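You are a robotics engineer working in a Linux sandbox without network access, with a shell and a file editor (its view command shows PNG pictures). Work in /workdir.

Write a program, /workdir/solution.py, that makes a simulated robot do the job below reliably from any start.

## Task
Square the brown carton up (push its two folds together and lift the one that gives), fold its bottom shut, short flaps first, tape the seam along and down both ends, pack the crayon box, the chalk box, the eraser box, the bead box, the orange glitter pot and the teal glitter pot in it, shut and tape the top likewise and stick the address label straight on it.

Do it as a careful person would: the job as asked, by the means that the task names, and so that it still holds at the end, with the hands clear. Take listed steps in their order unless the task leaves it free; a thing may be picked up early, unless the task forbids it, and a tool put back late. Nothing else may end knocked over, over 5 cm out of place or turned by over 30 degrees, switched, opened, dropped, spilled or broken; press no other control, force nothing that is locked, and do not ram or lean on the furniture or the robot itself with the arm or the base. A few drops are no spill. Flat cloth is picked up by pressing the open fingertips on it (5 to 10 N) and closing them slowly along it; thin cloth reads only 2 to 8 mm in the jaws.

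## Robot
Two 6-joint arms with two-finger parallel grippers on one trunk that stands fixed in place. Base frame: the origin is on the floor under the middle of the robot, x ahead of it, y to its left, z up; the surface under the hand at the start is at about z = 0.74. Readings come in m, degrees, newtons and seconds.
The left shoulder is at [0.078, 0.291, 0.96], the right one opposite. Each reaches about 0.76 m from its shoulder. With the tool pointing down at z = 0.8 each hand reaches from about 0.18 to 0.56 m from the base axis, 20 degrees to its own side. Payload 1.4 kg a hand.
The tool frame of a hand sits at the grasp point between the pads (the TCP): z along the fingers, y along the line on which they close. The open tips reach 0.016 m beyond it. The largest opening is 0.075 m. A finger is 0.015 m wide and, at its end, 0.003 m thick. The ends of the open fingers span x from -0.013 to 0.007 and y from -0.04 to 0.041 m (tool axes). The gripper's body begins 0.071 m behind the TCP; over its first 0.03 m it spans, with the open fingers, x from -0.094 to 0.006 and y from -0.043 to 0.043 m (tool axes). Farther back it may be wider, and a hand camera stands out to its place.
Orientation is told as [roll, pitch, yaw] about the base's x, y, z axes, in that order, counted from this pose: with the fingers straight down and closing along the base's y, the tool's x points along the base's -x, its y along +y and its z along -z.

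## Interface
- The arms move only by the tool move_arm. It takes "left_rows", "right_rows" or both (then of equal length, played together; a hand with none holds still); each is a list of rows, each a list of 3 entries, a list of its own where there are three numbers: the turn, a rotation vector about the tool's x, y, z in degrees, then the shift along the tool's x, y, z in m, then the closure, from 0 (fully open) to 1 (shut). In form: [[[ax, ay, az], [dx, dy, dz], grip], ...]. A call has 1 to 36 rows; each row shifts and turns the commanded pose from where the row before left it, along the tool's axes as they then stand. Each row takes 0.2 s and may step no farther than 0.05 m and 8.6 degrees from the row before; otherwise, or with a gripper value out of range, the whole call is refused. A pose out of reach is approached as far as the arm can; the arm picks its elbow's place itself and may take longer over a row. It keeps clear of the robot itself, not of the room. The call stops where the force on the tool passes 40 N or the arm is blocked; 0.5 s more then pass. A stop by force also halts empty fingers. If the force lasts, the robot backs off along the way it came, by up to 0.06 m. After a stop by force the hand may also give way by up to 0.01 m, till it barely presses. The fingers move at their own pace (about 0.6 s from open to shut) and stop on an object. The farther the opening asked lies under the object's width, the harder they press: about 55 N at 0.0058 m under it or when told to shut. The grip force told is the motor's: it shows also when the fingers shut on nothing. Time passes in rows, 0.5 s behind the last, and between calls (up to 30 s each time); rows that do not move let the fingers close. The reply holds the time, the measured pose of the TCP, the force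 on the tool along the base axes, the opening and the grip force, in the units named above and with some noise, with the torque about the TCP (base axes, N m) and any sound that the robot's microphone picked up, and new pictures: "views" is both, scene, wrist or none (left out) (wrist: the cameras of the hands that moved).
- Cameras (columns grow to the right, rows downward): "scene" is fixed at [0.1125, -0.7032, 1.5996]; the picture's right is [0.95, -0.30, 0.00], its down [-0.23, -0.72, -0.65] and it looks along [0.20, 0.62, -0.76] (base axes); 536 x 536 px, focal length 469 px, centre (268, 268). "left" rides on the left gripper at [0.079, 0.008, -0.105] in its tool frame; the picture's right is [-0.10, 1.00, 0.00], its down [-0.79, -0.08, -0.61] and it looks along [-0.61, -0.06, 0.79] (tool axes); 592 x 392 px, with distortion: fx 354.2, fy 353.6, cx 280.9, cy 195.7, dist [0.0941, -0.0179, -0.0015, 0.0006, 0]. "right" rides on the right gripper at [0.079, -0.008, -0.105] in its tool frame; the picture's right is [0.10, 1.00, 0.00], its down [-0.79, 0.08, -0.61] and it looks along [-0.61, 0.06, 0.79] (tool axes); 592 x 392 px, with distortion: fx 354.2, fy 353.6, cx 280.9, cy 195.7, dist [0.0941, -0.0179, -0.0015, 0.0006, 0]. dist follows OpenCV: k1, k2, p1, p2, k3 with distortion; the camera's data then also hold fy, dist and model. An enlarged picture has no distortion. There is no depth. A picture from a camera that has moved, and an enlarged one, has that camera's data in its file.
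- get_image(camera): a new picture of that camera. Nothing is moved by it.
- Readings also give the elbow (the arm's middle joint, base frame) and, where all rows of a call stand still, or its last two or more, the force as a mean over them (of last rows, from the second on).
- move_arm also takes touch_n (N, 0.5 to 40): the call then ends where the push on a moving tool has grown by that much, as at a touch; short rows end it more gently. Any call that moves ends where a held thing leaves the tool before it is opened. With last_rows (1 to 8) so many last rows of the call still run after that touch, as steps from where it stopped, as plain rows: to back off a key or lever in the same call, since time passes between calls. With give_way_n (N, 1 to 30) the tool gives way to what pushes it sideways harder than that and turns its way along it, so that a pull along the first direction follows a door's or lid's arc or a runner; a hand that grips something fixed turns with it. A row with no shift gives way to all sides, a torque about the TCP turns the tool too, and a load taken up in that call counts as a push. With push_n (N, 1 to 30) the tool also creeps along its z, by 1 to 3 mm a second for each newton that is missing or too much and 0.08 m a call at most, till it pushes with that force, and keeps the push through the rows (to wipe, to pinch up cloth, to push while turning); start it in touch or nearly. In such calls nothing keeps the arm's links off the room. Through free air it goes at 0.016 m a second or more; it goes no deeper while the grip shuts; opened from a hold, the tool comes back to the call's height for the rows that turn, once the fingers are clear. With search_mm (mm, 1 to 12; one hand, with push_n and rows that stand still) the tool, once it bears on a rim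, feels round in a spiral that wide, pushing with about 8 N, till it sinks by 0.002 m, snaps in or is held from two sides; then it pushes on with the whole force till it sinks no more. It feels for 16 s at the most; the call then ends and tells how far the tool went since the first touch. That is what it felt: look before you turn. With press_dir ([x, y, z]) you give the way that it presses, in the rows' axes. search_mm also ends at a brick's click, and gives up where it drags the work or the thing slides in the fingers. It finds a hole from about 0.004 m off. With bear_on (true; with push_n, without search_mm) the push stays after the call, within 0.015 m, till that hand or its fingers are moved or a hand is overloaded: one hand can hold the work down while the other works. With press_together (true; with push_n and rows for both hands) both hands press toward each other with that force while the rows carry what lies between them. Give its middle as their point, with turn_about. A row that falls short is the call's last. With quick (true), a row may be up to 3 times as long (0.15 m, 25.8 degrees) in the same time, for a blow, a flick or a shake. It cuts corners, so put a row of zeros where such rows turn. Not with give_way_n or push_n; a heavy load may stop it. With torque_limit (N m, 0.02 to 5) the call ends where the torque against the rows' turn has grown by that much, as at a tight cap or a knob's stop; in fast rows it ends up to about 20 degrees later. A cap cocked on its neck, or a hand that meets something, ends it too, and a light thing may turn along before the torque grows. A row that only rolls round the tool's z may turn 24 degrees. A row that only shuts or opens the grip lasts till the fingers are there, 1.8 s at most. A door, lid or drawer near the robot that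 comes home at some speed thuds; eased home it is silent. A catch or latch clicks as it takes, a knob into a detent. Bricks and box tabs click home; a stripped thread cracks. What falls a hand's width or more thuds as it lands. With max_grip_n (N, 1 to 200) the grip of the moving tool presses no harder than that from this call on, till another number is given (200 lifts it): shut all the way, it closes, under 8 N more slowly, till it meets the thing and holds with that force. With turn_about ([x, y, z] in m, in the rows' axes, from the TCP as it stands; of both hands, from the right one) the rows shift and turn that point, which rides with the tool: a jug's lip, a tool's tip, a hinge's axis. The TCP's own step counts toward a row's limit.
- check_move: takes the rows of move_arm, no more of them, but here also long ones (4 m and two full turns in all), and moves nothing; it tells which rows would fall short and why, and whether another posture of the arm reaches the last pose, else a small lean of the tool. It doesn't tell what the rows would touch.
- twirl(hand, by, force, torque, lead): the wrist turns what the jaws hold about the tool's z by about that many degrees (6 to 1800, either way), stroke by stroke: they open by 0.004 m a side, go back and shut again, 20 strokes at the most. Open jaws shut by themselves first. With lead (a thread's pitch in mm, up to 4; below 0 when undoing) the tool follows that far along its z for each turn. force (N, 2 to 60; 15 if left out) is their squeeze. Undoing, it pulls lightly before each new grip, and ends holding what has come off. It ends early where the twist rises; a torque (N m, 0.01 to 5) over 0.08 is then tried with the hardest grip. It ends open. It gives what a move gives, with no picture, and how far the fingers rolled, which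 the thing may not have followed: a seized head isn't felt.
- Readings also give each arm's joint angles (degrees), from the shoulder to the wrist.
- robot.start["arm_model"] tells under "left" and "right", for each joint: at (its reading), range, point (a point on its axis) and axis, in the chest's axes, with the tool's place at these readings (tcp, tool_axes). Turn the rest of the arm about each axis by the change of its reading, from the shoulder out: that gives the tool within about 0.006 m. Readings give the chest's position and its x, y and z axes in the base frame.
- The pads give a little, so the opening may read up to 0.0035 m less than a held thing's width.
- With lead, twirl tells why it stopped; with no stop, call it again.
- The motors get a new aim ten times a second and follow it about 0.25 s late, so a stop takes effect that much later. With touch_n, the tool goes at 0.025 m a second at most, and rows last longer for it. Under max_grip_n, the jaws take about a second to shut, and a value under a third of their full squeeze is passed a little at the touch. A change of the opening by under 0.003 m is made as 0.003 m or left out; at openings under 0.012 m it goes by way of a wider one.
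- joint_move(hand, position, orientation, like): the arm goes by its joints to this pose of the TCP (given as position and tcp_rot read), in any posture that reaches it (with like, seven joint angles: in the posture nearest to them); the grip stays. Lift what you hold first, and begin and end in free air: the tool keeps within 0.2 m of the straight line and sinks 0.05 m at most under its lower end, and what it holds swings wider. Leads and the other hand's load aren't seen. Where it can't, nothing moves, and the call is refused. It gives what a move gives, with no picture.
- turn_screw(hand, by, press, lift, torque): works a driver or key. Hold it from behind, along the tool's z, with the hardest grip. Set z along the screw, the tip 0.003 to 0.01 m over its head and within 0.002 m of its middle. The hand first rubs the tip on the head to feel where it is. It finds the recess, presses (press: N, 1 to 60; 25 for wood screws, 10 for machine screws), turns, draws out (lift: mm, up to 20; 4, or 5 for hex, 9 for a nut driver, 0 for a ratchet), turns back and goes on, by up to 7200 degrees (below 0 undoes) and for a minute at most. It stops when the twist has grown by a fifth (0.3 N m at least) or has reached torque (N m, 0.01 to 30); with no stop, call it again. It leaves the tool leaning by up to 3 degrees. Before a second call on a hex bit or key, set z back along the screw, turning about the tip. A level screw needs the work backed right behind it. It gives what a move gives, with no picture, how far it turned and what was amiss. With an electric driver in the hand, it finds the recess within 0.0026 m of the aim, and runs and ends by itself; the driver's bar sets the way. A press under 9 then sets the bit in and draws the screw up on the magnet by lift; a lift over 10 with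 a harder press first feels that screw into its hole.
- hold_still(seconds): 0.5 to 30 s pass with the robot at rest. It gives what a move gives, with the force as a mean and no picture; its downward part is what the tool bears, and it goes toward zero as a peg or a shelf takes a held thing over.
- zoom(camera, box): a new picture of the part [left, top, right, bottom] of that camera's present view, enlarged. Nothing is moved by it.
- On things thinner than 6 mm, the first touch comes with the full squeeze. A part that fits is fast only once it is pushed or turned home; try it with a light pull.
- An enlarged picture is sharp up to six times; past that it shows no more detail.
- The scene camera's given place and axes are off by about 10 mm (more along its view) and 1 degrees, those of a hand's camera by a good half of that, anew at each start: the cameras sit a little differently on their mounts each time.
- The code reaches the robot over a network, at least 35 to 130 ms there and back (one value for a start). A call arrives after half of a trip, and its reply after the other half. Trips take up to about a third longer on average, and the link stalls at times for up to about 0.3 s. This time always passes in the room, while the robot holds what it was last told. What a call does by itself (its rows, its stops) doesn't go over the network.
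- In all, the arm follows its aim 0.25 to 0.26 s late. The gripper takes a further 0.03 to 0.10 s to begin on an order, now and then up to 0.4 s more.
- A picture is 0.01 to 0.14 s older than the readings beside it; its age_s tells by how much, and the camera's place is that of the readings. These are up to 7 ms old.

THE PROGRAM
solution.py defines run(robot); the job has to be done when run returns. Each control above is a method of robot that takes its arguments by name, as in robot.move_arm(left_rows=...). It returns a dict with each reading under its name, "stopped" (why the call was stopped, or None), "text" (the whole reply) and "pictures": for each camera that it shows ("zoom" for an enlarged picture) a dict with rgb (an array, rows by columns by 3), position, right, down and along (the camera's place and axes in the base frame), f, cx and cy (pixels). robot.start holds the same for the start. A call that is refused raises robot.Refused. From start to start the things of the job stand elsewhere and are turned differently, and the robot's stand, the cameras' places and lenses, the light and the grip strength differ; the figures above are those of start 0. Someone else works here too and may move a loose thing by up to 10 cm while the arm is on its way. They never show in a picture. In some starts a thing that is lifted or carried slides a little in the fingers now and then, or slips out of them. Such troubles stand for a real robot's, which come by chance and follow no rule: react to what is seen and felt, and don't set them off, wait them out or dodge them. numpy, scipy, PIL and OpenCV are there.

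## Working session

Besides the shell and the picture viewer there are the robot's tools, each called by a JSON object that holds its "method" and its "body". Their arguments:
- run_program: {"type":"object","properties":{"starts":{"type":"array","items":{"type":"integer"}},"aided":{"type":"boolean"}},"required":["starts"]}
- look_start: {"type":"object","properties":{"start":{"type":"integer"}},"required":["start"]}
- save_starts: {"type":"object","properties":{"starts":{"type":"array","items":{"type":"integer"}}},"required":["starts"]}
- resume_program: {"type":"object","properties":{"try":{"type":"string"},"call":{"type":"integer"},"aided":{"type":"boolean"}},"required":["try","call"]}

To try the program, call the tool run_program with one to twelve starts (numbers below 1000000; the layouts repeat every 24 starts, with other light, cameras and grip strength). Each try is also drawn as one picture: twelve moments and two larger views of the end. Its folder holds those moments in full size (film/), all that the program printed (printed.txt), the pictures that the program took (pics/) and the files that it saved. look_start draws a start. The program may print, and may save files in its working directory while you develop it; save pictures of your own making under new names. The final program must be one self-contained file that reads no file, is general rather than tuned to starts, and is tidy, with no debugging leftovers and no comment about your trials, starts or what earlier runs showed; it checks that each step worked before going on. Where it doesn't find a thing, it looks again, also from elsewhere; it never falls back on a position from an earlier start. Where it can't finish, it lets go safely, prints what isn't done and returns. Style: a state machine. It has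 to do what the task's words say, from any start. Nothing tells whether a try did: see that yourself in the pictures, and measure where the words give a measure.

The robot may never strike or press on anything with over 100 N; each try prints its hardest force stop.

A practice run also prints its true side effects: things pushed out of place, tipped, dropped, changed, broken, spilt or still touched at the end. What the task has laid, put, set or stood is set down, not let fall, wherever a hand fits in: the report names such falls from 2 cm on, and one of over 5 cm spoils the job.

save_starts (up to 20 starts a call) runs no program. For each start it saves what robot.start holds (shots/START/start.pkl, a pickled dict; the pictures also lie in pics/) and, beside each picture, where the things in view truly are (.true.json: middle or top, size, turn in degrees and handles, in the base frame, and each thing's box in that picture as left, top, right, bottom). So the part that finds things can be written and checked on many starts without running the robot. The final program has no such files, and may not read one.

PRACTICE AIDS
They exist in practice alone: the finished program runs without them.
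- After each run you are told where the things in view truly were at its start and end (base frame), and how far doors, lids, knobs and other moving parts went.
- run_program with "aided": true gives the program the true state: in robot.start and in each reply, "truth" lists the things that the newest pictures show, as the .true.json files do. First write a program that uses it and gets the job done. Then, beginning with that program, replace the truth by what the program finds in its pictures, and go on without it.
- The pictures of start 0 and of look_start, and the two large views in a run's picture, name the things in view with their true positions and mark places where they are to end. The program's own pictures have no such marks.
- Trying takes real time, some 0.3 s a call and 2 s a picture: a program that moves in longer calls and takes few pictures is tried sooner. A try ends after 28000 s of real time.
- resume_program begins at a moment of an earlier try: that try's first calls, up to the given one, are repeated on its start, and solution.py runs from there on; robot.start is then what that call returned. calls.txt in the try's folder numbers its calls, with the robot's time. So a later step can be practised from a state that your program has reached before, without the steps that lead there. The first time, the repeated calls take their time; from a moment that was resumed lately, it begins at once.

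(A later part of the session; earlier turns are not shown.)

View /workdir/tmp/m.png

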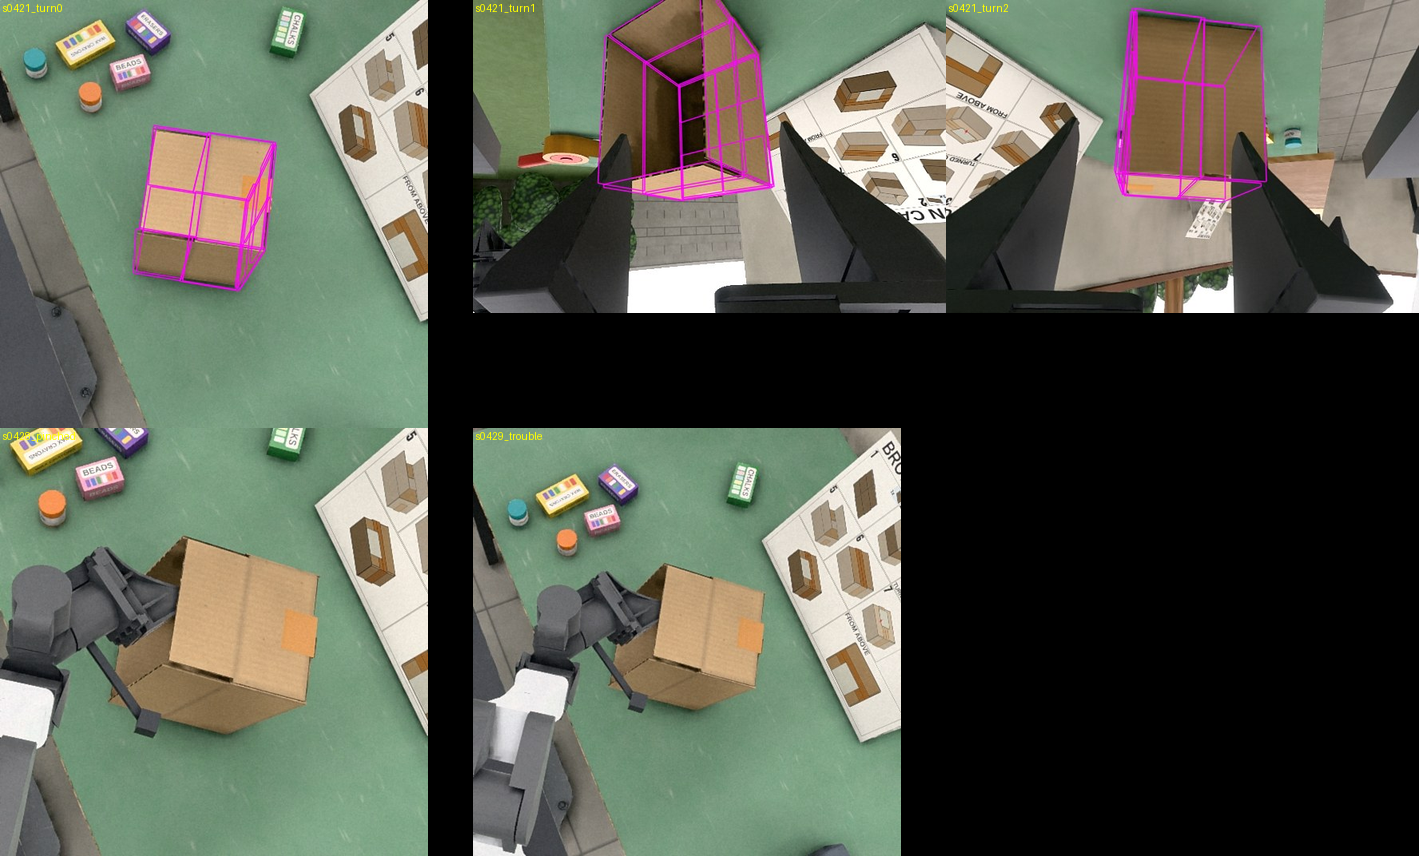

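```bash
cd /workdir && cat src/g7_see.py
```

```text
# ---------------------------------------------------------------- finding things
#
# A thing is found by painting its outline over a picture and moving it until it covers its own colours.

def tint(own, otherwise=0.3):
    """Evidence for a thing in each pixel: 1 for its own colour, -1 for the table's."""
    return lambda rgb: np.where(own(rgb), 1, np.where(is_table(rgb), -1, otherwise)).astype(np.float32)


def hued(hues, saturations, values=(45, 999)):
    return lambda rgb: coloured(rgb, hues, saturations, values)


def is_bright_green(rgb):
    return coloured(rgb, (105, 160), (.28, 1)) & (rgb[..., 1] - (rgb[..., 0] + rgb[..., 2]) / 2 > 41)


def is_white(rgb):
    return coloured(rgb, (0, 360), (0, .2), (135, 999)) & ~is_table(rgb)


def drum(x, y, radius, low, high):
    return np.array([vec(x + radius * cos(a), y + radius * sin(a), z) for a in range(0, 360, 20) for z in (low, high)])


def brick(low, high, frame=BASE):
    return corners_of(block(frame, low, high))


# A look has layers, each a tint and the convex parts that have it, and the ways that the thing may be turned.
Look = namedtuple("Look", "layers yaws")
COLOURS = {"crayon box": hued((41, 70), (.38, 1)), "chalk box": is_bright_green,
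           "eraser box": hued((250, 285), (.25, 1)), "bead box": hued((318, 352), (.14, .6)),
           "orange glitter pot": hued((14, 35), (.57, 1), (150, 999)), "teal glitter pot": hued((174, 196), (.42, 1))}
CARD_FACE = Pose(np.zeros(3), rot(Y, 25))
LOOKS = {name: Look([(tint(COLOURS[name]), [drum(0, 0, good.size[0] / 2, 0, good.size[2]) if is_round(good) else rim(good)])],
                    [0] if is_round(good) else range(0, 180, 10)) for name, good in GOODS.items()}
LOOKS["gun"] = Look([(tint(hued((348, 372), (.42, 1)), -.6),
                      [drum(.032, .009, .034, .052, .056), brick((-.153, -.028, .013), (-.028, -.006, .045))])], range(0, 360, 8))
LOOKS["feeder"] = Look([(tint(hued((190, 260), (.08, .6), (10, 130)), 0), [brick((-.031, -.058, 0), (.083, .058, .072))]),
                        (tint(is_white, -.6), [brick((*-LABEL / 2, .075), (*LABEL / 2, .075))])], range(0, 360, 10))
LOOKS["card"] = Look([(tint(is_white, .5), [brick((0, -.21, 0), (.003, .21, .297), CARD_FACE)])], range(-40, 41, 10))
BOARD = tint(hued((14, 50), (.24, .9), (25, 999)), -.1)

Fit = namedtuple("Fit", "found own contrast seen")
UNSEEN = Fit(None, 0.0, 0.0, 0.0)


class View:
    """A picture redrawn round a point, as evidence for the layers of a look."""

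    SIZE = 200

    def __init__(self, camera, middle, radius, tints):
        away = middle - camera.pose.p
        self.pose = Pose(camera.pose.p, axes(away, x=camera.pose.R[:, 0]))
        self.f = self.SIZE / 2 * np.sqrt(max(dot(away, away) / radius ** 2 - 1, .7))
        across = (np.arange(self.SIZE) - (self.SIZE - 1) / 2) / self.f
        spots = self.pose @ np.stack(np.broadcast_arrays(across, across[:, None], 1.0), -1)
        self.rgb, self.seen = camera.colours(spots)
        self.evidence = [test(self.rgb) * self.seen for test in tints]

    def project(self, points):
        local = self.pose.local(points)
        return local[..., :2] * (self.f / np.maximum(local[..., 2:], .02)) + (self.SIZE - 1) / 2

    def masks(self, layers):
        picture = np.zeros((self.SIZE, self.SIZE), np.uint8)
        for number, parts in enumerate(layers, 1):
            for part in parts:
                cv2.fillConvexPoly(picture, cv2.convexHull((16 * self.project(part) + .5).astype(np.int32)), number, shift=4)
        return [(picture == number + 1).view(np.uint8) for number in range(len(layers))]

    def score(self, layers):
        return sum(cv2.mean(evidence, mask)[0] * cv2.countNonZero(mask)
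                   for evidence, mask in zip(self.evidence, self.masks(layers)))

    def evidence_round(self, layers):
        """For the last layer: the evidence within its outline and round it, and how much of it is seen."""
        mask = self.masks(layers)[-1]
        ring = cv2.dilate(mask, np.ones((17, 17), np.uint8)) > cv2.dilate(mask, np.ones((5, 5), np.uint8))
        within = self.evidence[-1][(mask > 0) & self.seen]
        return within, self.evidence[-1][ring & self.seen], len(within) / max(mask.sum(), 1)


def judged(views, found, layers):
    within, ring, seen = zip(*(view.evidence_round(layers) for view in views))
    within, ring = np.concatenate(within), np.concatenate(ring)
    if min(len(within), len(ring)) < 20:
        return UNSEEN
    return Fit(found, (within == 1).mean(), within.mean() - ring.mean(), sum(seen))


def search(score, spread, rounds=20):
    """The numbers with the highest score, sought at random in a cloud that narrows round the best ones."""
    random, size = np.random.default_rng(0), 12 + 4 * len(spread)
    weights = np.log(size // 4 + .5) - np.log(np.arange(1, size // 4 + 1))
    weights /= weights.sum()
    best, cloud = np.zeros(len(spread)), np.diag(np.square(spread) + 1e-14)
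    for _ in range(rounds):
        steps = random.normal(size=(size, len(spread))) @ np.linalg.cholesky(cloud).T
        good = steps[np.argsort([-score(best + step) for step in steps])[:len(weights)]]
        best, cloud = best + weights @ good, .5 * cloud + .5 * good.T @ (good * weights[:, None])
    return best


def layers_at(look, place):
    return [[place @ part for part in parts] for _, parts in look.layers]


def views_of(cameras, points, margin, tints):
    middle = (points.min(0) + points.max(0)) / 2
    return [View(camera, middle, np.linalg.norm(points - middle, axis=1).max() + margin, tints) for camera in cameras]


def locate(cameras, look, place, spread=.01, turns=(0,)):
    """Where a thing lies that is near a place, turned from it by about one of these angles."""
    anchor = place @ look.layers[0][1][0].mean(0)
    starts = [place.turned(rot(Z, turn), anchor) for turn in turns]
    points = np.vstack([part for start in starts for parts in layers_at(look, start) for part in parts])
    views = views_of(cameras, points, .01 + 2 * spread, [test for test, _ in look.layers])

    def score(place):
        return sum(view.score(layers_at(look, place)) for view in views)

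    def varied(x):
        return start.turned(rot(Z, x[2]), anchor).shifted(vec(x[0], x[1], 0))

    start = max(starts, key=score)
    found = varied(search(lambda x: score(varied(x)), (spread, spread, 8.0 * (len(look.yaws) > 1))))
    return judged(views, found, layers_at(look, found))


def spot(camera, look):
    """The likeliest place of a thing anywhere in a picture."""
    test, (part, *_) = look.layers[0]
    anchor, step = part.mean(0), .002
    size = np.sqrt(part[:, :2].var(0).mean())
    points = grid((.1, -.75), (1.05, .75), step, TABLE + (part[:, 2].max() + anchor[2]) / 2)
    colours, seen = camera.colours(points)
    own = cv2.resize(((test(colours) == 1) & seen).astype(np.float32), None, fx=.5, fy=.5, interpolation=cv2.INTER_AREA)
    points = points[:2 * own.shape[0]:2, :2 * own.shape[1]:2]
    density = cv2.GaussianBlur(own, (0, 0), .35 * size / step) - cv2.GaussianBlur(own, (0, 0), size / step)
    fits = []
    for _ in range(3):
        at = points[np.unravel_index(density.argmax(), density.shape)]
        density[np.linalg.norm(points - at, axis=-1) < 2 * size] = 0
        fit = locate([camera], look, level(*(at - anchor)[:2], TABLE, 0), size / 3, look.yaws)
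        fits.append(fit if fit is UNSEEN else locate([camera], look, fit.found, size / 6, (0, 90)[:1 + (len(look.yaws) == 18)]))
    return max(fits, key=lambda fit: fit.own * fit.contrast * min(fit.seen / .4, 1))


def table_top(camera):
    """The corners of what a picture shows of the table."""
    points = grid((.1, -.9), (1.3, .9), .005, TABLE)
    colours, seen = camera.colours(points)
    pieces, _ = ndimage.label(ndimage.binary_opening(is_table(colours) & seen, iterations=3))
    sizes = np.bincount(pieces.ravel())
    green = points[(pieces > 0) & (sizes[pieces] > 400)][:, :2]
    return cv2.convexHull(green.astype(np.float32))[:, 0]


def grounded(carton):
    return carton._replace(pose=carton.pose.shifted((TABLE - panel_corners(carton)[..., 2].min()) * Z))


def panel_corners(carton):
    return np.array([corners_of(panel) for panel in carton.panels])


def open_edges(carton, eye):
    """Points on the edges of the upper flaps and on the corners of the walls, their directions,
    which of them lie on a cut edge that shows the board's flutes, and which are in sight."""
    panels = carton.panels
    frames, halves = stack([panel.pose for panel in panels]), np.array([panel.half for panel in panels])
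    along = np.linspace(-.85, .85, 6)
    spots = vec(*[(0, t, 1) for t in np.linspace(-.9, .9, 20)], *[(0, s, t) for s in (1, -1) for t in along])
    points = frames.p[:8, None] + np.einsum("nij,nkj->nki", frames.R[:8], spots * halves[:8, None])
    directions = np.where(spots[:, 2:] == 1, frames.R[:8, None, :, 1], frames.R[:8, None, :, 2])
    points, directions = points.reshape(-1, 3), directions.reshape(-1, 3)
    start, end = (np.einsum("nji,nkj->nki", frames.R, p - frames.p[:, None]) for p in (points, eye[None]))
    part = start[..., :1] / (start[..., :1] - end[..., :1] + 1e-9)
    crossed = (np.abs(start + part * (end - start))[..., 1:] < halves[:, None, 1:]).all(-1)
    cut = np.outer(np.arange(8) > 3, spots[:, 2] == 1).ravel()
    return points, directions, cut, ~(crossed & (np.abs(start[..., 0]) > .005) & (part[..., 0] > 0)).any(0)


def locate_carton(cameras, carton, spread=.012, turn=6.0, shear=0.0, bend=(6.0,) * 4):
    """The carton as it stands or lies, from a guess and how far its place, corner and upper flaps may be off."""
    views = views_of(cameras, panel_corners(carton).reshape(-1, 3), .015 + 2 * spread, [BOARD])
    slopes = [np.dstack(np.gradient(cv2.GaussianBlur(np.log(view.rgb.sum(-1) + 30), (0, 0), .9))[::-1]) * view.seen[..., None]
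              for view in views]
    spreads = vec(spread, spread, turn, shear, *bend)

    def varied(x):
        pose = carton.pose.turned(rot(Z, x[2]), carton.pose.p).shifted(vec(x[0], x[1], 0))
        return grounded(Carton(pose, carton.corner + x[3], tuple(np.clip(carton.upper + x[4:], -40, 100)), carton.lower))

    def score(x, sharp=0.0):
        guess = varied(x)
        total = sum(view.score([panel_corners(guess)]) for view in views) - 12 * np.sum(np.log1p((x / (spreads + 1e-6)) ** 2 / 2))
        for view, slope in zip(views, slopes) if sharp else ():
            points, directions, cut, shown = open_edges(guess, view.pose.p)
            pixels = view.project(points)
            along = unit(view.project(points + .01 * directions) - pixels)
            there = cv2.remap(slope, pixels[None].astype(np.float32), None, cv2.INTER_LINEAR)[0]
            step, flutes = np.abs(dot(there, along[:, ::-1] * vec(-1, 1))), np.abs(dot(there, along)) * cut
            total += sharp * (np.minimum(step / .06, 1) + 1.5 * np.minimum(flutes / .04, 1)) @ shown
        return total

    x = search(score, spreads, 16)
    for _ in range(3):
        before = x
        for side in np.argsort(bend)[::-1][:np.count_nonzero(bend)]:
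            changes = [change for change in np.arange(-25, 101, 2.5) - carton.upper[side] if abs(change) <= 4 * bend[side]]
            x = max((x + (change - x[4 + side]) * np.eye(8)[4 + side] for change in changes), key=lambda x: score(x, 6))
        settled = np.abs(x - before).max() < 12
        fine = np.minimum(spreads, vec(.002, .002, 1, 1.5, 3, 3, 3, 3) * (1 if settled else 4))
        x = x + search(lambda step: score(x + step, 6), fine, 12)
        if settled:
            break
    return judged(views, varied(x), [panel_corners(varied(x))])


def tape_on(camera, points, across):
    """The part of these points on a face of the carton that show tape, which is less blue than the board beside it."""
    colours, seen = camera.colours(points + vec(-.052, 0, .052)[:, None, None] * across)
    blue = colours[..., 2] / (colours[..., 0] + 1)
    beside = np.where(seen, blue, 9)[::2].min(0)
    seen = seen[1] & (beside < 9)
    return (blue[1] < beside - .09)[seen].mean() if seen.mean() > .3 else np.nan


def tape_on_lid(camera, carton):
    points = vec(*[(x, y, HINGE_HEIGHT[LEFT] + SKIN) for x in np.linspace(-.095, .095, 20) for y in (-.006, .006)])
    return tape_on(camera, carton.pose @ points, carton.pose.R[:, 1])


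def tape_on_end(camera, carton, end):
    points = vec(*[(end * END, y, HINGE_HEIGHT[LEFT] - z) for y in np.linspace(-.012, .012, 5) for z in (.012, .017, .022)])
    return tape_on(camera, carton.pose @ points, carton.pose.R[:, 1])


def is_sure(fit, seen=.5):
    return fit.own > .15 and fit.contrast > .8 and fit.seen > seen


def outline_of(name, place):
    """The block that the arms keep away from."""
    if name in GOODS:
        return solid(GOODS[name], place)
    return {"gun": block(place, (-.155, -.065, 0), (.155, .065, .06)), "feeder": feeder_under(place.shifted(.075 * Z)),
            "card": block(place @ CARD_FACE, (0, -.21, 0), (.15, .21, .3))}[name]


class Eyes:
    """Knows where the things lie, and looks for them again when asked."""

    LOOKOUTS = (("left", .45, .35), ("right", .45, -.35), ("left", .6, .15), ("right", .6, -.1), ("left", .35, .1))

    def __init__(self, body):
        self.body, self.places, self.table = body, {}, None

    def on_table(self, points):
        """How far points lie within the table's edges."""
        return inside(self.table, points)

    def note(self, name, place):
        self.places[name], self.body.things[name] = place, outline_of(name, place)
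        return place

    def beside_carton(self, name, camera):
        """The picture, with what the carton may hide of one of the goods marked as unseen."""
        carton = self.body.things.get("carton")
        if name in GOODS and isinstance(carton, Carton):
            camera = camera.placed(camera.pose)
            camera.clear = camera.clear.copy()
            points = panel_corners(carton).reshape(-1, 3)
            if camera.pose.local(points)[:, 2].min() > .03:
                cv2.fillConvexPoly(camera.clear, cv2.convexHull(camera.project(points).astype(np.int32)), 0)
        return camera

    def overviews(self):
        """Pictures of the table: from the scene camera, and then from hands that are free to look round."""
        body = self.body
        body.park(*body.idle)
        camera = body.overview()
        if self.table is None:
            self.table = table_top(camera)
        yield camera.confine(self.table)
        for hand, x, y in self.LOOKOUTS:
            if hand in body.idle:
                camera = body.view(hand, vec(x, y, TABLE), .4)
                body.park(hand)
                yield camera.confine(self.table)

    def seek(self, *names):
        """Look for things all over the table; give the names of those that were not found."""
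        missing = list(names)
        for camera in self.overviews():
            for name in list(missing):
                fit = spot(self.beside_carton(name, camera), LOOKS[name]); seen(name, fit, [camera])
                if is_sure(fit, .4):
                    self.note(name, fit.found)
                    missing.remove(name)
            if not missing:
                break
        return missing

    def find(self, name):
        if self.seek(name):
            raise Trouble(f"the {name} is not to be seen")
        return self.places[name]

    def confirm(self, name, hand):
        """Whether a hand's camera, or else the scene camera, shows the thing about where it was; notes just where."""
        was, cameras = self.places[name], [self.body.picture(hand)]
        if name in GOODS:
            cameras.append(self.beside_carton(name, self.body.look(was.p, .12)))
        fit = locate(cameras, LOOKS[name], was, .006); seen(name, fit, cameras)
        if is_sure(fit, .2):
            return near(self.note(name, fit.found), was, .012, 8)
        self.find(name)
        return False

    def flat(self, guess=None):
        """The frame of the flat carton: near a guess, or anywhere on the table."""
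        body = self.body
        flat = guess and flat_from_edges([body.look(guess.p, .28)], guess)
        for camera in () if flat else self.overviews():
            flat = spot_flat(camera)
            close = flat and (body.look(flat.p, .28) if near(camera.pose, body.scene.pose, .1, 10) else camera)
            flat = flat and facing_of_flat(close, flat)
            flat = flat and (flat_from_edges([close], flat) or flat)
            if flat:
                break
        if not flat:
            raise Trouble("the flat carton is not to be seen")
        body.things["carton"] = moved(FLAT, flat); seen("flat", flat, [])
        return flat

    def glance(self, guess, hand, **doubt):
        """The carton as the scene camera and a hand's camera show it just now; the guess if they do not."""
        cameras = [self.body.picture(hand), self.body.look(guess.pose.p + .03 * Z, .26)]
        fit = locate_carton(cameras, guess, spread=.011, turn=4, **doubt); seen("carton", fit, cameras, guess, doubt)
        self.body.things["carton"] = fit.found if fit.own > .7 and fit.contrast > 1.3 else guess
        return self.body.things["carton"]

    def carton(self, guess, views=1, **doubt):
        """The carton as it is now, from a guess and at least so many views; None if it is not like that."""
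        body = self.body
        points = panel_corners(guess).reshape(-1, 3)
        body.things["carton"] = guess
        body.unblock(points)
        cameras = [body.look(points.mean(0), .26)]
        for hand in [None] + body.idle[::-1]:
            if hand:
                cameras.append(body.view(hand, guess.pose.p, .38, guess.pose.R @ vec(-SIDE[hand], 0, 1)))
                body.park(hand)
            if len(cameras) < min(views, 1 + len(body.idle)):
                continue
            fit = locate_carton(cameras, guess, **doubt); seen("carton", fit, cameras, guess, doubt)
            if fit.own > .75 and fit.contrast > 1.35 and fit.seen > .55:
                body.things["carton"] = fit.found
                return fit.found
        return None

    def tape_missing(self, carton):
        """Whether the seam or an end wall is seen to lack tape."""
        body = self.body
        parts = [tape_on_lid(body.look(carton.pose.p + .04 * Z, .15), carton)]
        for hand, end in zip(HANDS, (-1, 1)):
            camera = body.view(hand, carton.pose @ vec(end * END, 0, .025), .24, carton.pose.R @ vec(end, 0, .5)); keep(camera, "tape_" + hand); dump(camera, "tape_" + hand, carton=carton)
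            parts.append(tape_on_end(camera, carton, end))
            body.park(hand)
        log("  tape seen", np.round(parts, 2))
        return (np.array(parts) < (.92, .4, .4)).any()

    def in_carton(self, name, carton):
        """Whether the left hand's camera, from over the carton, shows one of the goods in it."""
        good, camera = GOODS[name], self.body.picture("left"); keep(camera, "in_" + name)
        colours, seen = camera.colours(carton.pose @ grid((-.1, -.07), (.1, .07), .003, FLOOR + good.goes_to[2] + good.size[2])); log("   in carton", (COLOURS[name](colours) & seen).sum(), seen.mean().round(2))
        return (COLOURS[name](colours) & seen).sum() > 8

    def label(self, place, slope=0.0):
        """The label near its place on the lid, sloping down to it by this much; None if it is not there."""
        sheet = brick((-LABEL[0], -LABEL[1] / 2, 0), (0, LABEL[1] / 2, 0), Pose(LABEL[0] / 2 * X, rot(Y, slope)))
        cameras = [self.body.look(place.p, .15)]
        fit = locate(cameras, Look([(tint(is_white, -.6), [sheet])], (0, 180)), place, .012); seen("label", fit, cameras, place)
        return fit.found if fit.own > .5 and fit.seen > .3 else None

    def posture(self, guess):
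        """The carton as it stands while it is being turned over. Its outline is the same either way up."""
        body = self.body
        body.park(*HANDS)
        cameras = [body.look(guess.pose.p, .32)]
        for hand in HANDS:
            cameras.append(body.view(hand, guess.pose.p, .42, vec(-.5, SIDE[hand], .8)))
            body.park(hand)
        for spread, turn in ((.02, 8), (.06, 25)):
            fits = [locate_carton(cameras, carton, spread, turn, bend=(0,) * 4) for carton in postures(guess)[:2]]; [seen("carton", fit, cameras, guess, {}) for fit in fits]
            fit = max(fits, key=lambda fit: fit.own * fit.contrast)
            if fit.own > .88 and fit.contrast > 1.55:
                upright = fit is fits[0] and not tape_on_lid(cameras[0], fit.found) > .5; log("  tape on lid", tape_on_lid(cameras[0], fit.found))
                body.things["carton"] = postures(fit.found)[2] if upright else fit.found
                return body.things["carton"]
        raise Trouble("the carton is not as expected")
```

```bash
cd /workdir && W=200 dev/r.sh 129_start29 855 930 | grep -v "^ *attitude\|bear\|clamp" | head -40; cat src/g5_pack.py; ls runs/129_start29 | grep -i "tape_\|check_tape"
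```

```text
#859 above l (-77,0,183) e(0,0,4) r1 f(1,1,-2) w37 T(464,-64,787) -36  Rb:90
#861 in l (-53,-14,24) e(6,1,13) r1 f(2,-1,-5) w37 T(464,-64,787) -35  Kb:90 Fb:90 Rb:90
#865 let go l (-63,-20,-11) e(2,0,2) r0 f(2,-1,-8) w51 T(464,-64,787) -35  Kb:90 Fb:90 Rb:90
   in carton 17 0.6
   #869 carton (466,-66,788) -36 th90 (1,2,4,-2) o0.78 c1.73 s1.00 | 
       crayon box (48,-29,-31) -1 0
       chalk box (53,32,-29) 2 0
       eraser box (67,-27,-7) -1 0
       bead box (70,25,-2) 3 0
       orange glitter pot (-72,-24,-20) -47 0
== centre #869 t1653 wall 1579
== pack #869 t1653 wall 1579
  grip teal glitter pot True Grip(turn=0, along=0, height=0.028, tilt=28, skew=0, lean=0) -33
  grip teal glitter pot False Grip(turn=0, along=0, height=0.024, tilt=48, skew=0, lean=0) 15
   #875 teal glitter pot (745,272) 0 o0.73 c0.77 s0.74 err (22,0) 0
   #880 teal glitter pot (722,273) 0 o0.72 c1.69 s1.00 err (-1,1) 0
== pack #880 t1669 wall 1590
  grip teal glitter pot True Grip(turn=0, along=0, height=0.028, tilt=28, skew=0, lean=0) -33
  grip teal glitter pot False Grip(turn=0, along=0, height=0.024, tilt=48, skew=0, lean=0) 15
   #886 teal glitter pot (745,272) 0 o0.69 c0.70 s0.73 err (22,0) 0
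   #891 teal glitter pot (723,273) 0 o0.72 c1.69 s1.00 err (0,1) 0
== pack #891 t1683 wall 1600
  grip teal glitter pot True Grip(turn=0, along=0, height=0.028, tilt=28, skew=0, lean=0) -34
  grip teal glitter pot False Grip(turn=0, along=0, height=0.024, tilt=48, skew=0, lean=0) 15
   #897 teal glitter pot (745,270) 0 o0.72 c0.79 s0.81 err (22,-2) 0
   #902 teal glitter pot (723,273) 0 o0.72 c1.69 s1.00 err (0,1) 0
== pack #902 t1697 wall 1610
  grip teal glitter pot True Grip(turn=0, along=0, height=0.028, tilt=28, skew=0, lean=0) -34
  grip teal glitter pot False Grip(turn=0, along=0, height=0.024, tilt=48, skew=0, lean=0) 15
   #908 teal glitter pot (744,271) 0 o0.71 c0.78 s0.81 err (21,-1) 0
   #913 teal glitter pot (722,273) 0 o0.72 c1.69 s1.00 err (-1,1) 0
== pack #913 t1711 wall 1621
end #913 t1711 wall 1621 ['pack the teal glitter pot', 'fold the top shut and tape it', 'stick the label on', 'put the tape gun back']



# ---------------------------------------------------------------- packing
#
# The hand with its camera is nearly as long as the carton. It lays the flat boxes in the far half, leaning
# far over and wholly inside, and stands the pots at the near end with its camera outside the near flap.

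Good = namedtuple("Good", "size goes_to tilts")
Grip = namedtuple("Grip", "turn along height tilt skew lean")
FLOOR, DIVIDE = -.040, .004
GENTLE = 12
GOODS = {"crayon box": Good(vec(.092, .052, .02), vec(.047, -.027, 0), (34, 46)),
         "chalk box": Good(vec(.084, .044, .024), vec(.051, .031, 0), (34, 46)),
         "eraser box": Good(vec(.07, .045, .028), vec(.058, -.025, .02), (34, 46)),
         "bead box": Good(vec(.06, .04, .03), vec(.062, .03, .024), (34, 46)),
         "orange glitter pot": Good(vec(.038, .038, .042), vec(-.07, -.027, 0), (-6, 14)),
         "teal glitter pot": Good(vec(.038, .038, .042), vec(-.07, .027, 0), (-6, 14))}


def is_round(good):
    return good.size[0] == good.size[1]


def solid(good, place):
    return block(place, good.size * vec(-.5, -.5, 0), good.size * vec(.5, .5, 1))


def rim(good):
    """Points round the bottom and the top of a thing."""
    if is_round(good):
        return np.array([vec(cos(a) / 2, sin(a) / 2, z) for a in range(0, 360, 45) for z in (0, 1)]) * good.size
    return corners_of(solid(good, BASE))


def gripping(grip):
    """The tool pose of a grip in the thing's frame. Closing jaws take the skew and the lean out of it."""
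    return tip_at(rot(Z, grip.turn) @ vec(grip.along, 0, grip.height),
                  rot(Z, grip.turn + grip.skew) @ rot(X, grip.lean) @ pointing(0, grip.tilt))


def section(good, grip):
    """How much of the opening a thing takes up."""
    width = good.size[1] if grip.turn % 180 == 0 else good.size[0]
    return width / cos(grip.skew) + .015 * abs(sin(grip.skew))


def grips(good, to_pack):
    """All grips on a thing, or only those in which it can be packed."""
    length, _, height = good.size
    if is_round(good):
        return [Grip(turn, 0, .028 if tilt < 30 else .024, tilt, 0, 0)
                for turn in range(0, 360, 10) for tilt in range(0, 29 if to_pack else 57, 4)]
    ends = [length / 2 - .02] + ([] if to_pack else [0, .024 - length / 2])
    options = [Grip(turn, along, height / 2 - .003 + .0003 * abs(lean), tilt, skew, lean)
               for turn in range(0, 360, 180 if to_pack else 90) for along in (ends if turn % 180 == 0 else [0])
               for tilt in range(26 if to_pack else 2, 51, 4) for skew in range(-30, 31, 6) for lean in range(-12, 13, 6)]
    return [grip for grip in options if section(good, grip) < .065]


def best_grip(body, name, place, to_pack):
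    """The best grip on a thing where it lies, and the room that it leaves."""
    good = GOODS[name]
    options = grips(good, to_pack)
    around = [part for key, thing in body.things.items() if key != name for part in getattr(thing, "panels", [thing])]
    poses = stack([place @ gripping(grip) for grip in options])
    rooms = np.min([body.ease("left", poses.shifted(up * Z), around, width=opening(good), touched=[TABLE_TOP])
                    for up in (0, .06)], 0)
    liked = np.mean(good.tilts)
    best = np.argmin(crowding(rooms[:, None], 12) + [
        .5 * abs(grip.tilt - liked) + .03 * grip.skew ** 2 + .15 * grip.lean ** 2 for grip in options])
    log("  grip", name, to_pack, options[best], round(rooms[best]))
    return options[best], rooms[best]


def opening(good):
    return min(good.size[1] + .028, WIDEST)


def over_good(body, name, place, grip):
    good = GOODS[name]
    body.approach("left", (place @ gripping(grip)).shifted(.06 * Z), closure(max(opening(good), section(good, grip) + .02)), 0)


def pick(body, name, place, grip):
    """From above a thing, take it up gently; tell whether the jaws hold it."""
    good, arm = GOODS[name], body.left
    pose = place @ gripping(grip)
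    width = section(good, grip._replace(skew=0))
    body.move(left=pose.shifted((good.size[2] - grip.height + .008) * Z), speed=.1)
    body.settle("left")
    body.move(left=pose, speed=.06)
    body.settle("left", tries=1)
    body.shut("left", GENTLE)
    arms("shut", ["left"])
    del body.things[name]
    grip = grip._replace(skew=0, lean=0, height=grip.height + (arm.tip - pose @ TIP)[2])
    arm.carry(gripping(grip).inverse(), np.c_[rim(good), np.full(len(rim(good)), .002)], .4, good.size[2] / 2 * Z)
    body.move(left=pose.shifted(.06 * Z), speed=.1)
    return abs(arm.width - width) < .006


def release(body, pose):
    arm = body.left
    body.move(left=pose, speed=.05)
    body.settle("left", tries=1)
    arm.carry()
    body.move(left=[closure(arm.width + .014)] * 3, max_grip_n=200)


def set_aside(body, name, places):
    """Put the held thing down at the best of these places, turned so that it can be taken up for packing."""
    good, arm = GOODS[name], body.left
    tool = arm.held.inverse()
    turn = heading(tool.R[:, 1]) - 90
    places = [level(x, y, TABLE, heading((x - .06, y - .3)) + swing - turn) for x, y in places for swing in (-30, 0, 30)]
    again = gripping(Grip(turn, good.size[0] / 2 - .02, good.size[2] / 2, np.mean(good.tilts), 0, 0))
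    around = body.solids[1:]
    rooms = np.transpose([body.ease("left", stack([place @ pose for place in places]).shifted(up * Z), around, width=WIDEST)
                          for pose, up in ((tool, 0), (tool, .08), (again, 0))])
    best = np.argmin(crowding(rooms, 22) + [20 * norm(place.p - arm.tip) for place in places])
    place = places[best]
    log("  aside", place.p, round(place.yaw), ints(rooms[best]))
    body.travel("left", (place @ tool).shifted(.08 * Z))
    body.move(left=(place @ tool).shifted(.015 * Z), speed=.1)
    body.settle("left")
    release(body, place @ tool)
    body.things[name] = solid(good, place)
    body.move(left=arm.aimed.shifted(.07 * Z), speed=.1)
    return place


def way_in(body, carton, good):
    """Tool poses from the held thing's place in the carton up to above the flaps."""
    arm, sides = body.left, carton.walls + carton.flaps_up(None)
    points = arm.held @ rim(good)
    middle = points.mean(0)
    turns = np.array([rot(Z, swing) @ rot(X, lean) @ pointing(0, tilt) for swing in range(-12, 13, 4)
                      for lean in range(-16, 17, 4) for tilt in np.linspace(*good.tilts, 5)])
    lowest = (turns @ (points - middle).T)[:, 2].min(1)
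    tilted = np.degrees(np.arccos((turns @ arm.held.R)[:, 2, 2].clip(-1, 1)))
    shifts = vec(*[(x, y, z) for x in np.arange(-.012, .013, .003) for y in (-.006, -.003, 0, .003, .006)
                   for z in (np.arange(0, .03, .004) if is_round(good) else [0])])
    places = (good.goes_to + FLOOR * Z - lowest[:, None] * Z - turns @ middle)[:, None] + shifts
    poses = Pose(carton.pose @ places.reshape(-1, 3), carton.pose.R @ np.repeat(turns, len(shifts), 0))
    more = dict(obstacles=sides, width=arm.width + .014)
    rooms = body.ease("left", poses, **more)
    across = places[:, :, 1:2] + (turns @ points.T)[:, None, 1]
    over_the_middle = np.maximum(np.sign(good.goes_to[1]) * (DIVIDE - across), 0).max(-1)
    best = np.argmin(crowding(rooms[:, None], 13) + (.08 * tilted[:, None] ** 2 + (1500 * over_the_middle) ** 2
                                                     + np.abs(shifts) @ vec(300, 300, 2500)).ravel())
    way = [Pose(poses.p[best], poses.R[best])]
    log("  in", ints(1000 * carton.pose.local(way[0] @ TIP)), "room", round(rooms[best]), "tilted", round(tilted[best // len(shifts)]), "up", shifts[best % len(shifts)], "over %.0f yaw %.0f" % (1000 * over_the_middle.ravel()[best], wrap(heading((turns[best // len(shifts)] @ arm.held.R)[:, 0]), 180)), ints(100 * turns[best // len(shifts)][:, 2]))
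    steps = vec(*[(x / 1000, y / 1000, .024) for x in range(-12, 13, 3) for y in range(-12, 13, 3)] * 2)
    tilts = np.repeat([0, 4], len(steps) // 2)
    while (way[-1] @ points)[:, 2].min() < carton.hinge(LEFT).p[2] + FLAP + .02:
        ahead = [tip_at(way[-1] @ TIP + part * steps @ carton.pose.R.T, Rotation.from_rotvec(
            -part * tilts[:, None] * carton.pose.R[:, 1], degrees=True).as_matrix() @ way[-1].R) for part in (1, .5, 1.5)]
        rooms = np.min([body.ease("left", poses, **more) for poses in ahead], 0)
        best = np.argmin(crowding(rooms[:, None], 24) + 300 * np.abs(steps).sum(1) + 2 * tilts)
        way.append(Pose(ahead[0].p[best], ahead[0].R[best]))
    return way


def put_in(body, carton, name):
    """Set the held thing down in the carton."""
    way = way_in(body, carton, GOODS[name])
    body.travel("left", way[-1].shifted(.015 * Z))
    body.move(left=way[-1], speed=.08)
    body.settle("left"); dbg("above")
    body.move(left=way[-2:0:-1], speed=.06); dbg("in")
    if body.left.width < .012:
        raise Trouble(f"the {name} has slipped")
    release(body, way[0]); dbg("let go")
    body.move(left=way[1:], speed=.08)
ck_0343_check_tape.pkl
ck_0438_check_tape.pkl
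ck_0531_check_tape.pkl
d0344_check_tape0.pkl
d0348_tape_left.pkl
d0352_tape_right.pkl
d0362_check_tape0.pkl
d0362_check_tape1.pkl
d0362_check_tape2.pkl
d0439_check_tape0.pkl
d0443_tape_left.pkl
d0447_tape_right.pkl
d0457_check_tape0.pkl
d0457_check_tape1.pkl
d0457_check_tape2.pkl
d0532_check_tape0.pkl
d0536_tape_left.pkl
d0540_tape_right.pkl
s0344_check_tape0.jpg
s0348_tape_left.jpg
s0352_tape_right.jpg
s0362_check_tape0.jpg
s0362_check_tape1.jpg
s0362_check_tape2.jpg
s0439_check_tape0.jpg
s0443_tape_left.jpg
s0447_tape_right.jpg
s0457_check_tape0.jpg
s0457_check_tape1.jpg
s0457_check_tape2.jpg
s0532_check_tape0.jpg
s0536_tape_left.jpg
s0540_tape_right.jpg
```

```bash
cd /workdir && ls runs/129_start29 | grep "^s087\|^s088"; dev/m.sh 129_start29 3 0.85 0875 0344_check 0352_tape 0439_check 0447_tape; grep "tape seen" runs/129_start*/log.txt; ls runs/129_start45
```

```text
s0875_teal_glitter_pot0.jpg
s0875_teal_glitter_pot1.jpg
s0880_teal_glitter_pot0.jpg
s0886_teal_glitter_pot0.jpg
s0886_teal_glitter_pot1.jpg
runs/129_start25/log.txt:  tape seen [1. 1. 1.]
runs/129_start29/log.txt:  tape seen [0.88 1.   1.  ]
runs/129_start29/log.txt:  tape seen [0.88 1.   1.  ]
runs/129_start29/log.txt:  tape seen [1. 1. 1.]
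calls.txt
ck_0000_find_carton.pkl
ck_0015_calibrate.pkl
ck_0085_survey.pkl
ck_0112_survey.pkl
ck_0139_survey.pkl
ck_0166_survey.pkl
d0015_card0.pkl
d0089_card0.pkl
d0116_card0.pkl
d0143_card0.pkl
film
film.png
log.txt
pics
printed.txt
s0015_card0.jpg
s0089_card0.jpg
s0110_trouble.jpg
s0116_card0.jpg
s0137_trouble.jpg
s0143_card0.jpg
s0164_trouble.jpg
solution.py
```

View /workdir/tmp/m.png

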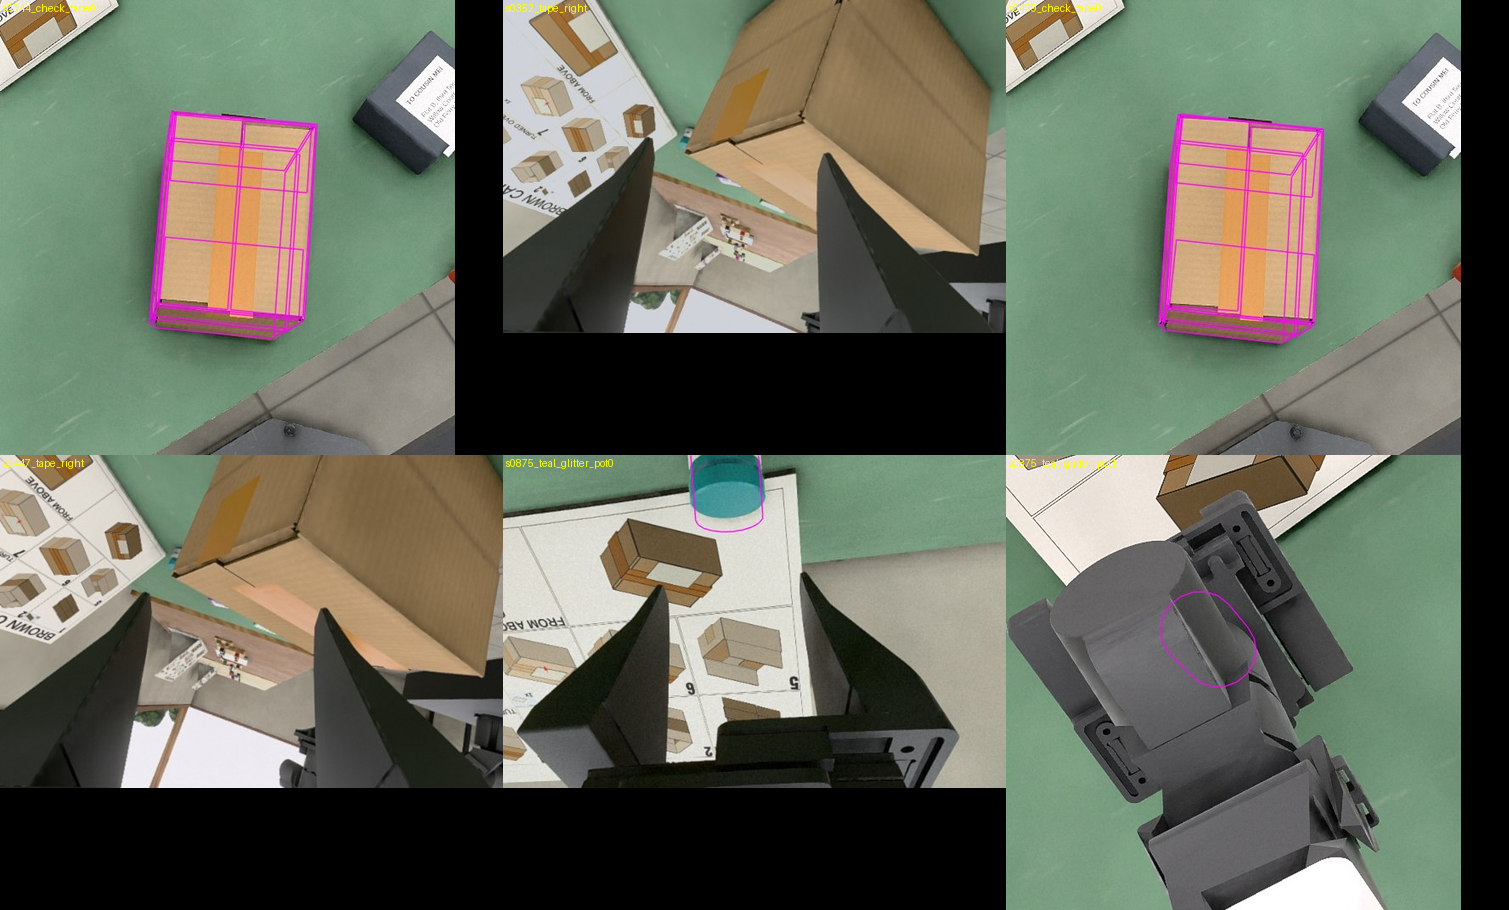

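```bash
cd /workdir && W=150 dev/r.sh 129_start41 158 187 | cut -c1-150; W=150 dev/r.sh 129_start29 150 225 | grep -E "stance|creased|carton|=="; W=150 dev/r.sh 129_start25 200 240 | grep -E "stance|creased|carton|=="; cat src/g3_tape.py
```

```text
   #158 carton (478,-47,861) -38 th79 (0,24,-3,2) o0.92 c1.62 s0.84 |  Rb:22
  stance F (-0.01, 15, -15) (15,12,15,15,17,16,10)
#164 t284 bear r (486,-21,978) e(9,-4,19) r(2,-4,0) f(0,4,-10) w0 F13 L(-10,9,-10)
#165 t285 bear r (485,-15,973) e(18,-8,29) r(2,-6,-1) f(0,6,-15) w0 F18 L(-10,9,-10)
#166 t286 bear r (483,-9,970) e(22,-10,42) r(3,-7,-2) f(1,8,-21) w0 F20 L(10,9,-10)
#167 t287 bear r (485,-6,968) e(30,-11,58) r(4,-9,-3) f(0,9,-23) w0 F22 L(10,-9,10)
#168 t288 bear r (483,-4,964) e(27,-8,70) r(5,-8,-3) f(4,9,-25) w0 F29 L(10,9,-10)
#170 creased l (-39,73,97) e(-4,1,-5) r2 f(2,-1,0) w2 | r (-7,23,119) e(-1,2,-5) r1 f(0,-3,4) w0 T(475,-43,862) -39  Rb:25
   #174 carton (473,-46,861) -36 th81 (1,25,3,-2) o0.93 c1.63 s1.00 | 
== crease #174 t304 wall 359
   #175 carton (472,-45,861) -36 th78 (0,25,2,-2) o0.93 c1.63 s1.00 | 
  stance F (0.02, 24, -15) (17,15,17,18,15,16,14)
#181 t323 bear r (479,20,973) e(-9,10,15) r(2,0,2) f(2,0,-6) w0 F8 L(-10,9,-10)
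#182 t324 bear r (472,25,953) e(-7,5,8) r(1,1,1) f(2,0,-6) w0 F6 L(-10,9,-10)
#183 t325 bear r (469,27,930) e(-3,0,2) r(0,0,0) f(2,2,-8) w0 F6 L(10,9,-10)
#184 t326 bear r (470,27,905) e(4,-3,-5) r(0,-2,0) f(-2,0,-5) w0 F7 L(10,-9,10)
#185 t327 bear r (470,25,893) e(3,-4,-2) r(-1,-1,-1) f(1,0,-5) w0 F6 L(10,9,-10)
#187 creased r (-32,40,114) e(-3,1,-11) r1 f(1,-2,5) w0 T(489,-44,861) -42  Rb:58
   #151 carton (465,132,789) -111 th38 (2,2,3,-18) o0.98 c1.85 s1.00 | 
== true_up #160 t276 wall 270
   #162 carton (475,-82,861) -34 th55 (-1,6,4,-3) o0.91 c1.73 s1.00 | 
== crease #175 t317 wall 332
   #177 carton (466,-44,861) -37 th82 (0,23,2,-1) o0.89 c1.65 s0.86 |  Rb:22
  stance F (0.0, 15, -15) (16,14,17,13,17,12,12)
#189 creased l (-42,76,101) e(-1,1,-2) r2 f(0,0,0) w3 | r (-5,33,114) e(1,2,-11) r1 f(-1,-4,5) w0 T(462,-42,862) -39  Rb:28
   #193 carton (460,-40,861) -36 th82 (3,24,4,-3) o0.88 c1.65 s1.00 | 
== crease #193 t360 wall 409
   #194 carton (461,-41,861) -36 th83 (3,25,4,-3) o0.88 c1.66 s1.00 | 
  stance F (0.02, 21, -15) (18,16,18,20,20,19,14)
#206 creased r (-22,43,113) e(-2,0,-12) r2 f(1,-1,5) w0 T(466,-39,861) -42  Rb:68
   #210 carton (467,-37,861) -41 th88 (2,70,2,-1) o0.92 c1.70 s1.00 | 
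== centre #210 t395 wall 446
== fold #210 t395 wall 446
  stance F (0.005, 12, -15) (18,19,19,19,20,16,16,18)
  stance N (0.005, 9, 0) (26,25,25,23,20,15,15,14)
== true_up #207 t357 wall 356
   #208 carton (479,-52,861) -35 th71 (0,2,-1,0) o0.94 c1.70 s0.99 | 
== crease #221 t389 wall 409
   #223 carton (473,-48,861) -37 th87 (0,23,-3,1) o0.91 c1.70 s0.97 |  Rb:22
  stance F (0.005, 18, -15) (15,12,15,15,18,17,13)
#233 creased l (-47,73,100) e(-2,0,-4) r1 f(-3,0,2) w3 | r (-4,32,114) e(0,1,-12) r1 f(0,-3,6) w0 T(468,-44,861) -38  Rb:59
   #237 carton (468,-45,861) -37 th89 (1,65,-1,2) o0.94 c1.80 s1.00 | 
== centre #237 t428 wall 468
== fold #237 t428 wall 468
  stance F (0.0, 15, -15) (16,16,17,17,16,16,16,15)
  stance N (0.01, 9, -5) (27,27,25,23,20,14,16,18)


# ---------------------------------------------------------------- the tape gun
#
# The gun's frame: x toward its nose, z up from the plate that it lies on. To tape, the hand must hold the
# handle with its camera toward the nose, which the wrist only manages once the gun has been laid askew.

ROLLER, ROLLER_RADIUS = vec(.143, -.05, .029), .012
GUN_BALLS = vec((.137, -.051, .014, .014), (.137, -.051, .042, .014), (.105, -.035, .028, .028), (.032, .009, .028, .056),
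                (-.06, -.017, .029, .016), (-.1, -.017, .029, .016), (-.142, -.017, .029, .016))
END, LEG = LONG / 2 + SKIN, .042


def gun_grip(tilt, turn=0):
    return tip_at(vec(-.055, -.017, .005), rot(Y, -tilt) @ rot(Z, turn) @ DOWN)


REVERSED = gun_grip(10, 180)


def gun_room(gun, obstacles):
    return min((distance_to(box, gun @ GUN_BALLS[:, :3]) - GUN_BALLS[:, 3]).min() for box in obstacles)


def grip_rooms(body, places, grips, obstacles=()):
    """For each place of the gun, the least room that the hand has for taking it in these grips."""
    return body.easiest("right", [[(place @ grip).shifted(up * Z) for grip in grips for up in (0, .07)] for place in places],
                        obstacles, width=.05)


def plain_grip(body, gun):
    """The most upright grip that reaches the gun where it lies."""
    grips = [gun_grip(tilt) for tilt in (10, 16, 22, 28)]
    return max(grips, key=lambda grip: min(grip_rooms(body, [gun], [grip])[0], 8))


def gun_rest(body, grip, obstacles, on_table):
    """A free place where the gun can be laid down in this grip and taken up in the reversed one."""
    places = [level(x, y, TABLE, yaw) for x in np.arange(.21, .6, .015) for y in np.arange(-.63, -.1, .015)
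              for yaw in (*range(-100, -20, 5), *range(20, 111, 5))]
    places = [place for place in places if on_table(place @ vec((-.03, -.02, 0), (.05, .03, 0), (.06, -.04, 0))).min() > .005]
    places = [place for place, room in zip(places, grip_rooms(body, places, [grip, REVERSED])) if room > 6]
    balls = np.array([place @ GUN_BALLS[:, :3] for place in places])
    gaps = np.min([(distance_to(box, balls) - GUN_BALLS[:, 3]).min(1) for box in obstacles], 0)
    rooms = grip_rooms(body, places, [grip, REVERSED], obstacles)
    best = np.argmax(np.minimum(1000 * gaps, 30) + np.minimum(rooms, 20) - 30 * ((gaps < .008) | (rooms < 6)))
    log("  gun rest", places[best].p, round(places[best].yaw), round(1000 * gaps[best]), round(rooms[best]))
    return places[best]


def over_gun(body, gun, grip):
    body.approach("right", (gun @ grip).shifted(.07 * Z), closure(.05), 0)


def holds_gun(body):
    return .014 < body.right.width < .028


def take_gun(body, gun, grip):
    """From above the gun, take it up; tell whether the jaws hold its handle."""
    pose, arm = gun @ grip, body.right
    body.move(right=pose.shifted(.025 * Z))
    body.settle("right")
    body.move(right=pose, speed=.05)
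    body.settle("right", tries=1)
    body.move(right=[1, 1, 1, 1], max_grip_n=200); arms("gun", ["right"])
    if not holds_gun(body):
        body.move(right=[closure(.05)] * 3 + [pose.shifted(.07 * Z)])
        return False
    del body.things["gun"]
    arm.carry(arm.pose.inverse() @ gun, GUN_BALLS, 4.3, vec(.02, 0, .028))
    body.move(right=pose.shifted(.07 * Z), speed=.08)
    return holds_gun(body)


def lay_gun(body, gun):
    arm = body.right
    pose = gun @ arm.held.inverse()
    body.travel("right", pose.shifted(.07 * Z))
    body.move(right=pose.shifted(.015 * Z), speed=.1)
    body.settle("right")
    body.move(right=pose, speed=.04)
    arm.carry()
    body.move(right=[pose] + [closure(.05)] * 3 + [pose.shifted(.07 * Z)], speed=.1)


class Taping:
    """The gun's way over a shut carton. In the seam's frame x runs from the far end to the near end and z is
    the height over the lid; the gun leans into the way that it goes."""

    def __init__(self, body, carton):
        self.body, self.arm = body, body.right
        self.seam = carton.pose @ level(0, 0, HINGE_HEIGHT[LEFT] + SKIN, 180)
        self.trim = np.zeros(3)
        self.arm.presses_at = self.arm.held @ ROLLER

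    def pose(self, x, z, lean):
        R = np.column_stack([-sin(lean) * X - cos(lean) * Z, sin(lean) * Z - cos(lean) * X, Y])
        return self.seam @ Pose(vec(x, 0, z) + self.trim - R @ ROLLER, R) @ self.arm.held.inverse()

    @property
    def roller(self):
        return self.seam.local(self.arm.pose @ self.arm.presses_at)

    def roll(self, x, z, lean, push_x=0.0, push_z=0.0):
        """Go to a place, pressing. What the soft arm falls short of it across the push is added next time."""
        push = vec(push_x, 0, push_z)
        self.body.move(right=(self.pose(x, z, lean), self.seam.R @ push), speed=.05)
        short = vec(x, 0, z) - self.roller
        self.trim = np.clip(self.trim + .6 * (short - dot(short, unit(push)) * unit(push)), -.025, .025)
        log("  #%d" % self.body.robot.calls, ints(vec(1000 * x, 1000 * z, lean, push_x, push_z)), ints(1000 * self.roller), "trim", ints(1000 * self.trim))
        if abs(self.roller[0]) < END - .005 and self.roller[2] < -.005:
            raise Trouble("the carton has given way to the gun")

    def begin(self):
        """Up the far wall, over its edge and on until the roller holds both flaps.

        The push turns downward only as the roller gets over the edge: the soft arm must neither spring ahead nor fall back."""
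        wall = -END - ROLLER_RADIUS
        self.body.approach("right", self.pose(wall - .03, -LEG, -15), None, 0)
        self.body.move(right=self.pose(wall - .014, -LEG, -15), speed=.05)
        self.body.settle("right")
        self.trim[2] = .008
        self.roll(wall, -LEG, -15, 3)
        wall = self.roller[0]
        for z in (-LEG, -.031, -.022, -.015):
            self.roll(wall, z, -15, 5)
        for z in np.arange(-.011, .05, .003):
            past = max(self.roller[0] - wall, 0) * (self.roller[2] > -.008)
            push = [np.interp(past, (.004, .016, .026), forces) for forces in ((3.5, 2.5, 1), (0, -1.5, -5))]
            if past > .018:
                self.trim[::2], z = 0, ROLLER_RADIUS
            self.roll(wall + past, z, -15 + 300 * past, *push)
            if self.roller[0] > wall + .028:
                break
        self.trim[::2] = 0
        for x in np.linspace(self.roller[0] + .004, -.02, 4):
            self.roll(x, ROLLER_RADIUS, 25 + 250 * x, 0, -6)
            if self.roller[2] < -.005:
                raise Trouble("the roller has not got over the edge")

    def finish(self):
        """Along the seam, over the near edge and down the wall; then tip the blade into the tape."""
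        for x in (.01, .045, .075, END - .01):
            self.roll(x, ROLLER_RADIUS, 25 + 250 * x, 0, -6)
        top = self.roller[2]
        for _ in range(12):
            x, _, z = self.roller
            if z < top - ROLLER_RADIUS - .005:
                break
            round_edge = np.degrees(np.arccos(np.clip(1 - (top - z - .002) / ROLLER_RADIUS, 0, 1)))
            ahead = min(round_edge + 20, 90)
            self.roll(x + .007 * cos(ahead), z - .007 * sin(ahead), 52, -3 * sin(round_edge), -3 * cos(round_edge))
        wall, self.trim[0] = self.roller[0], 0
        for z in (-.015, -.03, -LEG):
            self.roll(wall, min(z, self.roller[2]), 52, -9)
        for lean in (38, 25):
            self.roll(wall, -LEG, lean, -7)
        self.body.move(right=[(self.pose(wall + .035, -.04, 25), FREE), self.pose(wall + .04, .05, 25)], speed=.08)

    def hold_down(self, carton):
        """Move the left hand from the seam to the left flap, to hold the carton against the gun."""
        ways = stack([self.pose(*key) for key in ((-.02, .012, 20), (.04, .012, 35), (.09, .012, 48), (.12, .01, 52), (.12, -LEG, 52))])
        put_finger(self.body, "left", [self.seam @ vec(0, -.06, .002)], carton, 18, self.arm.angles(ways))
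```

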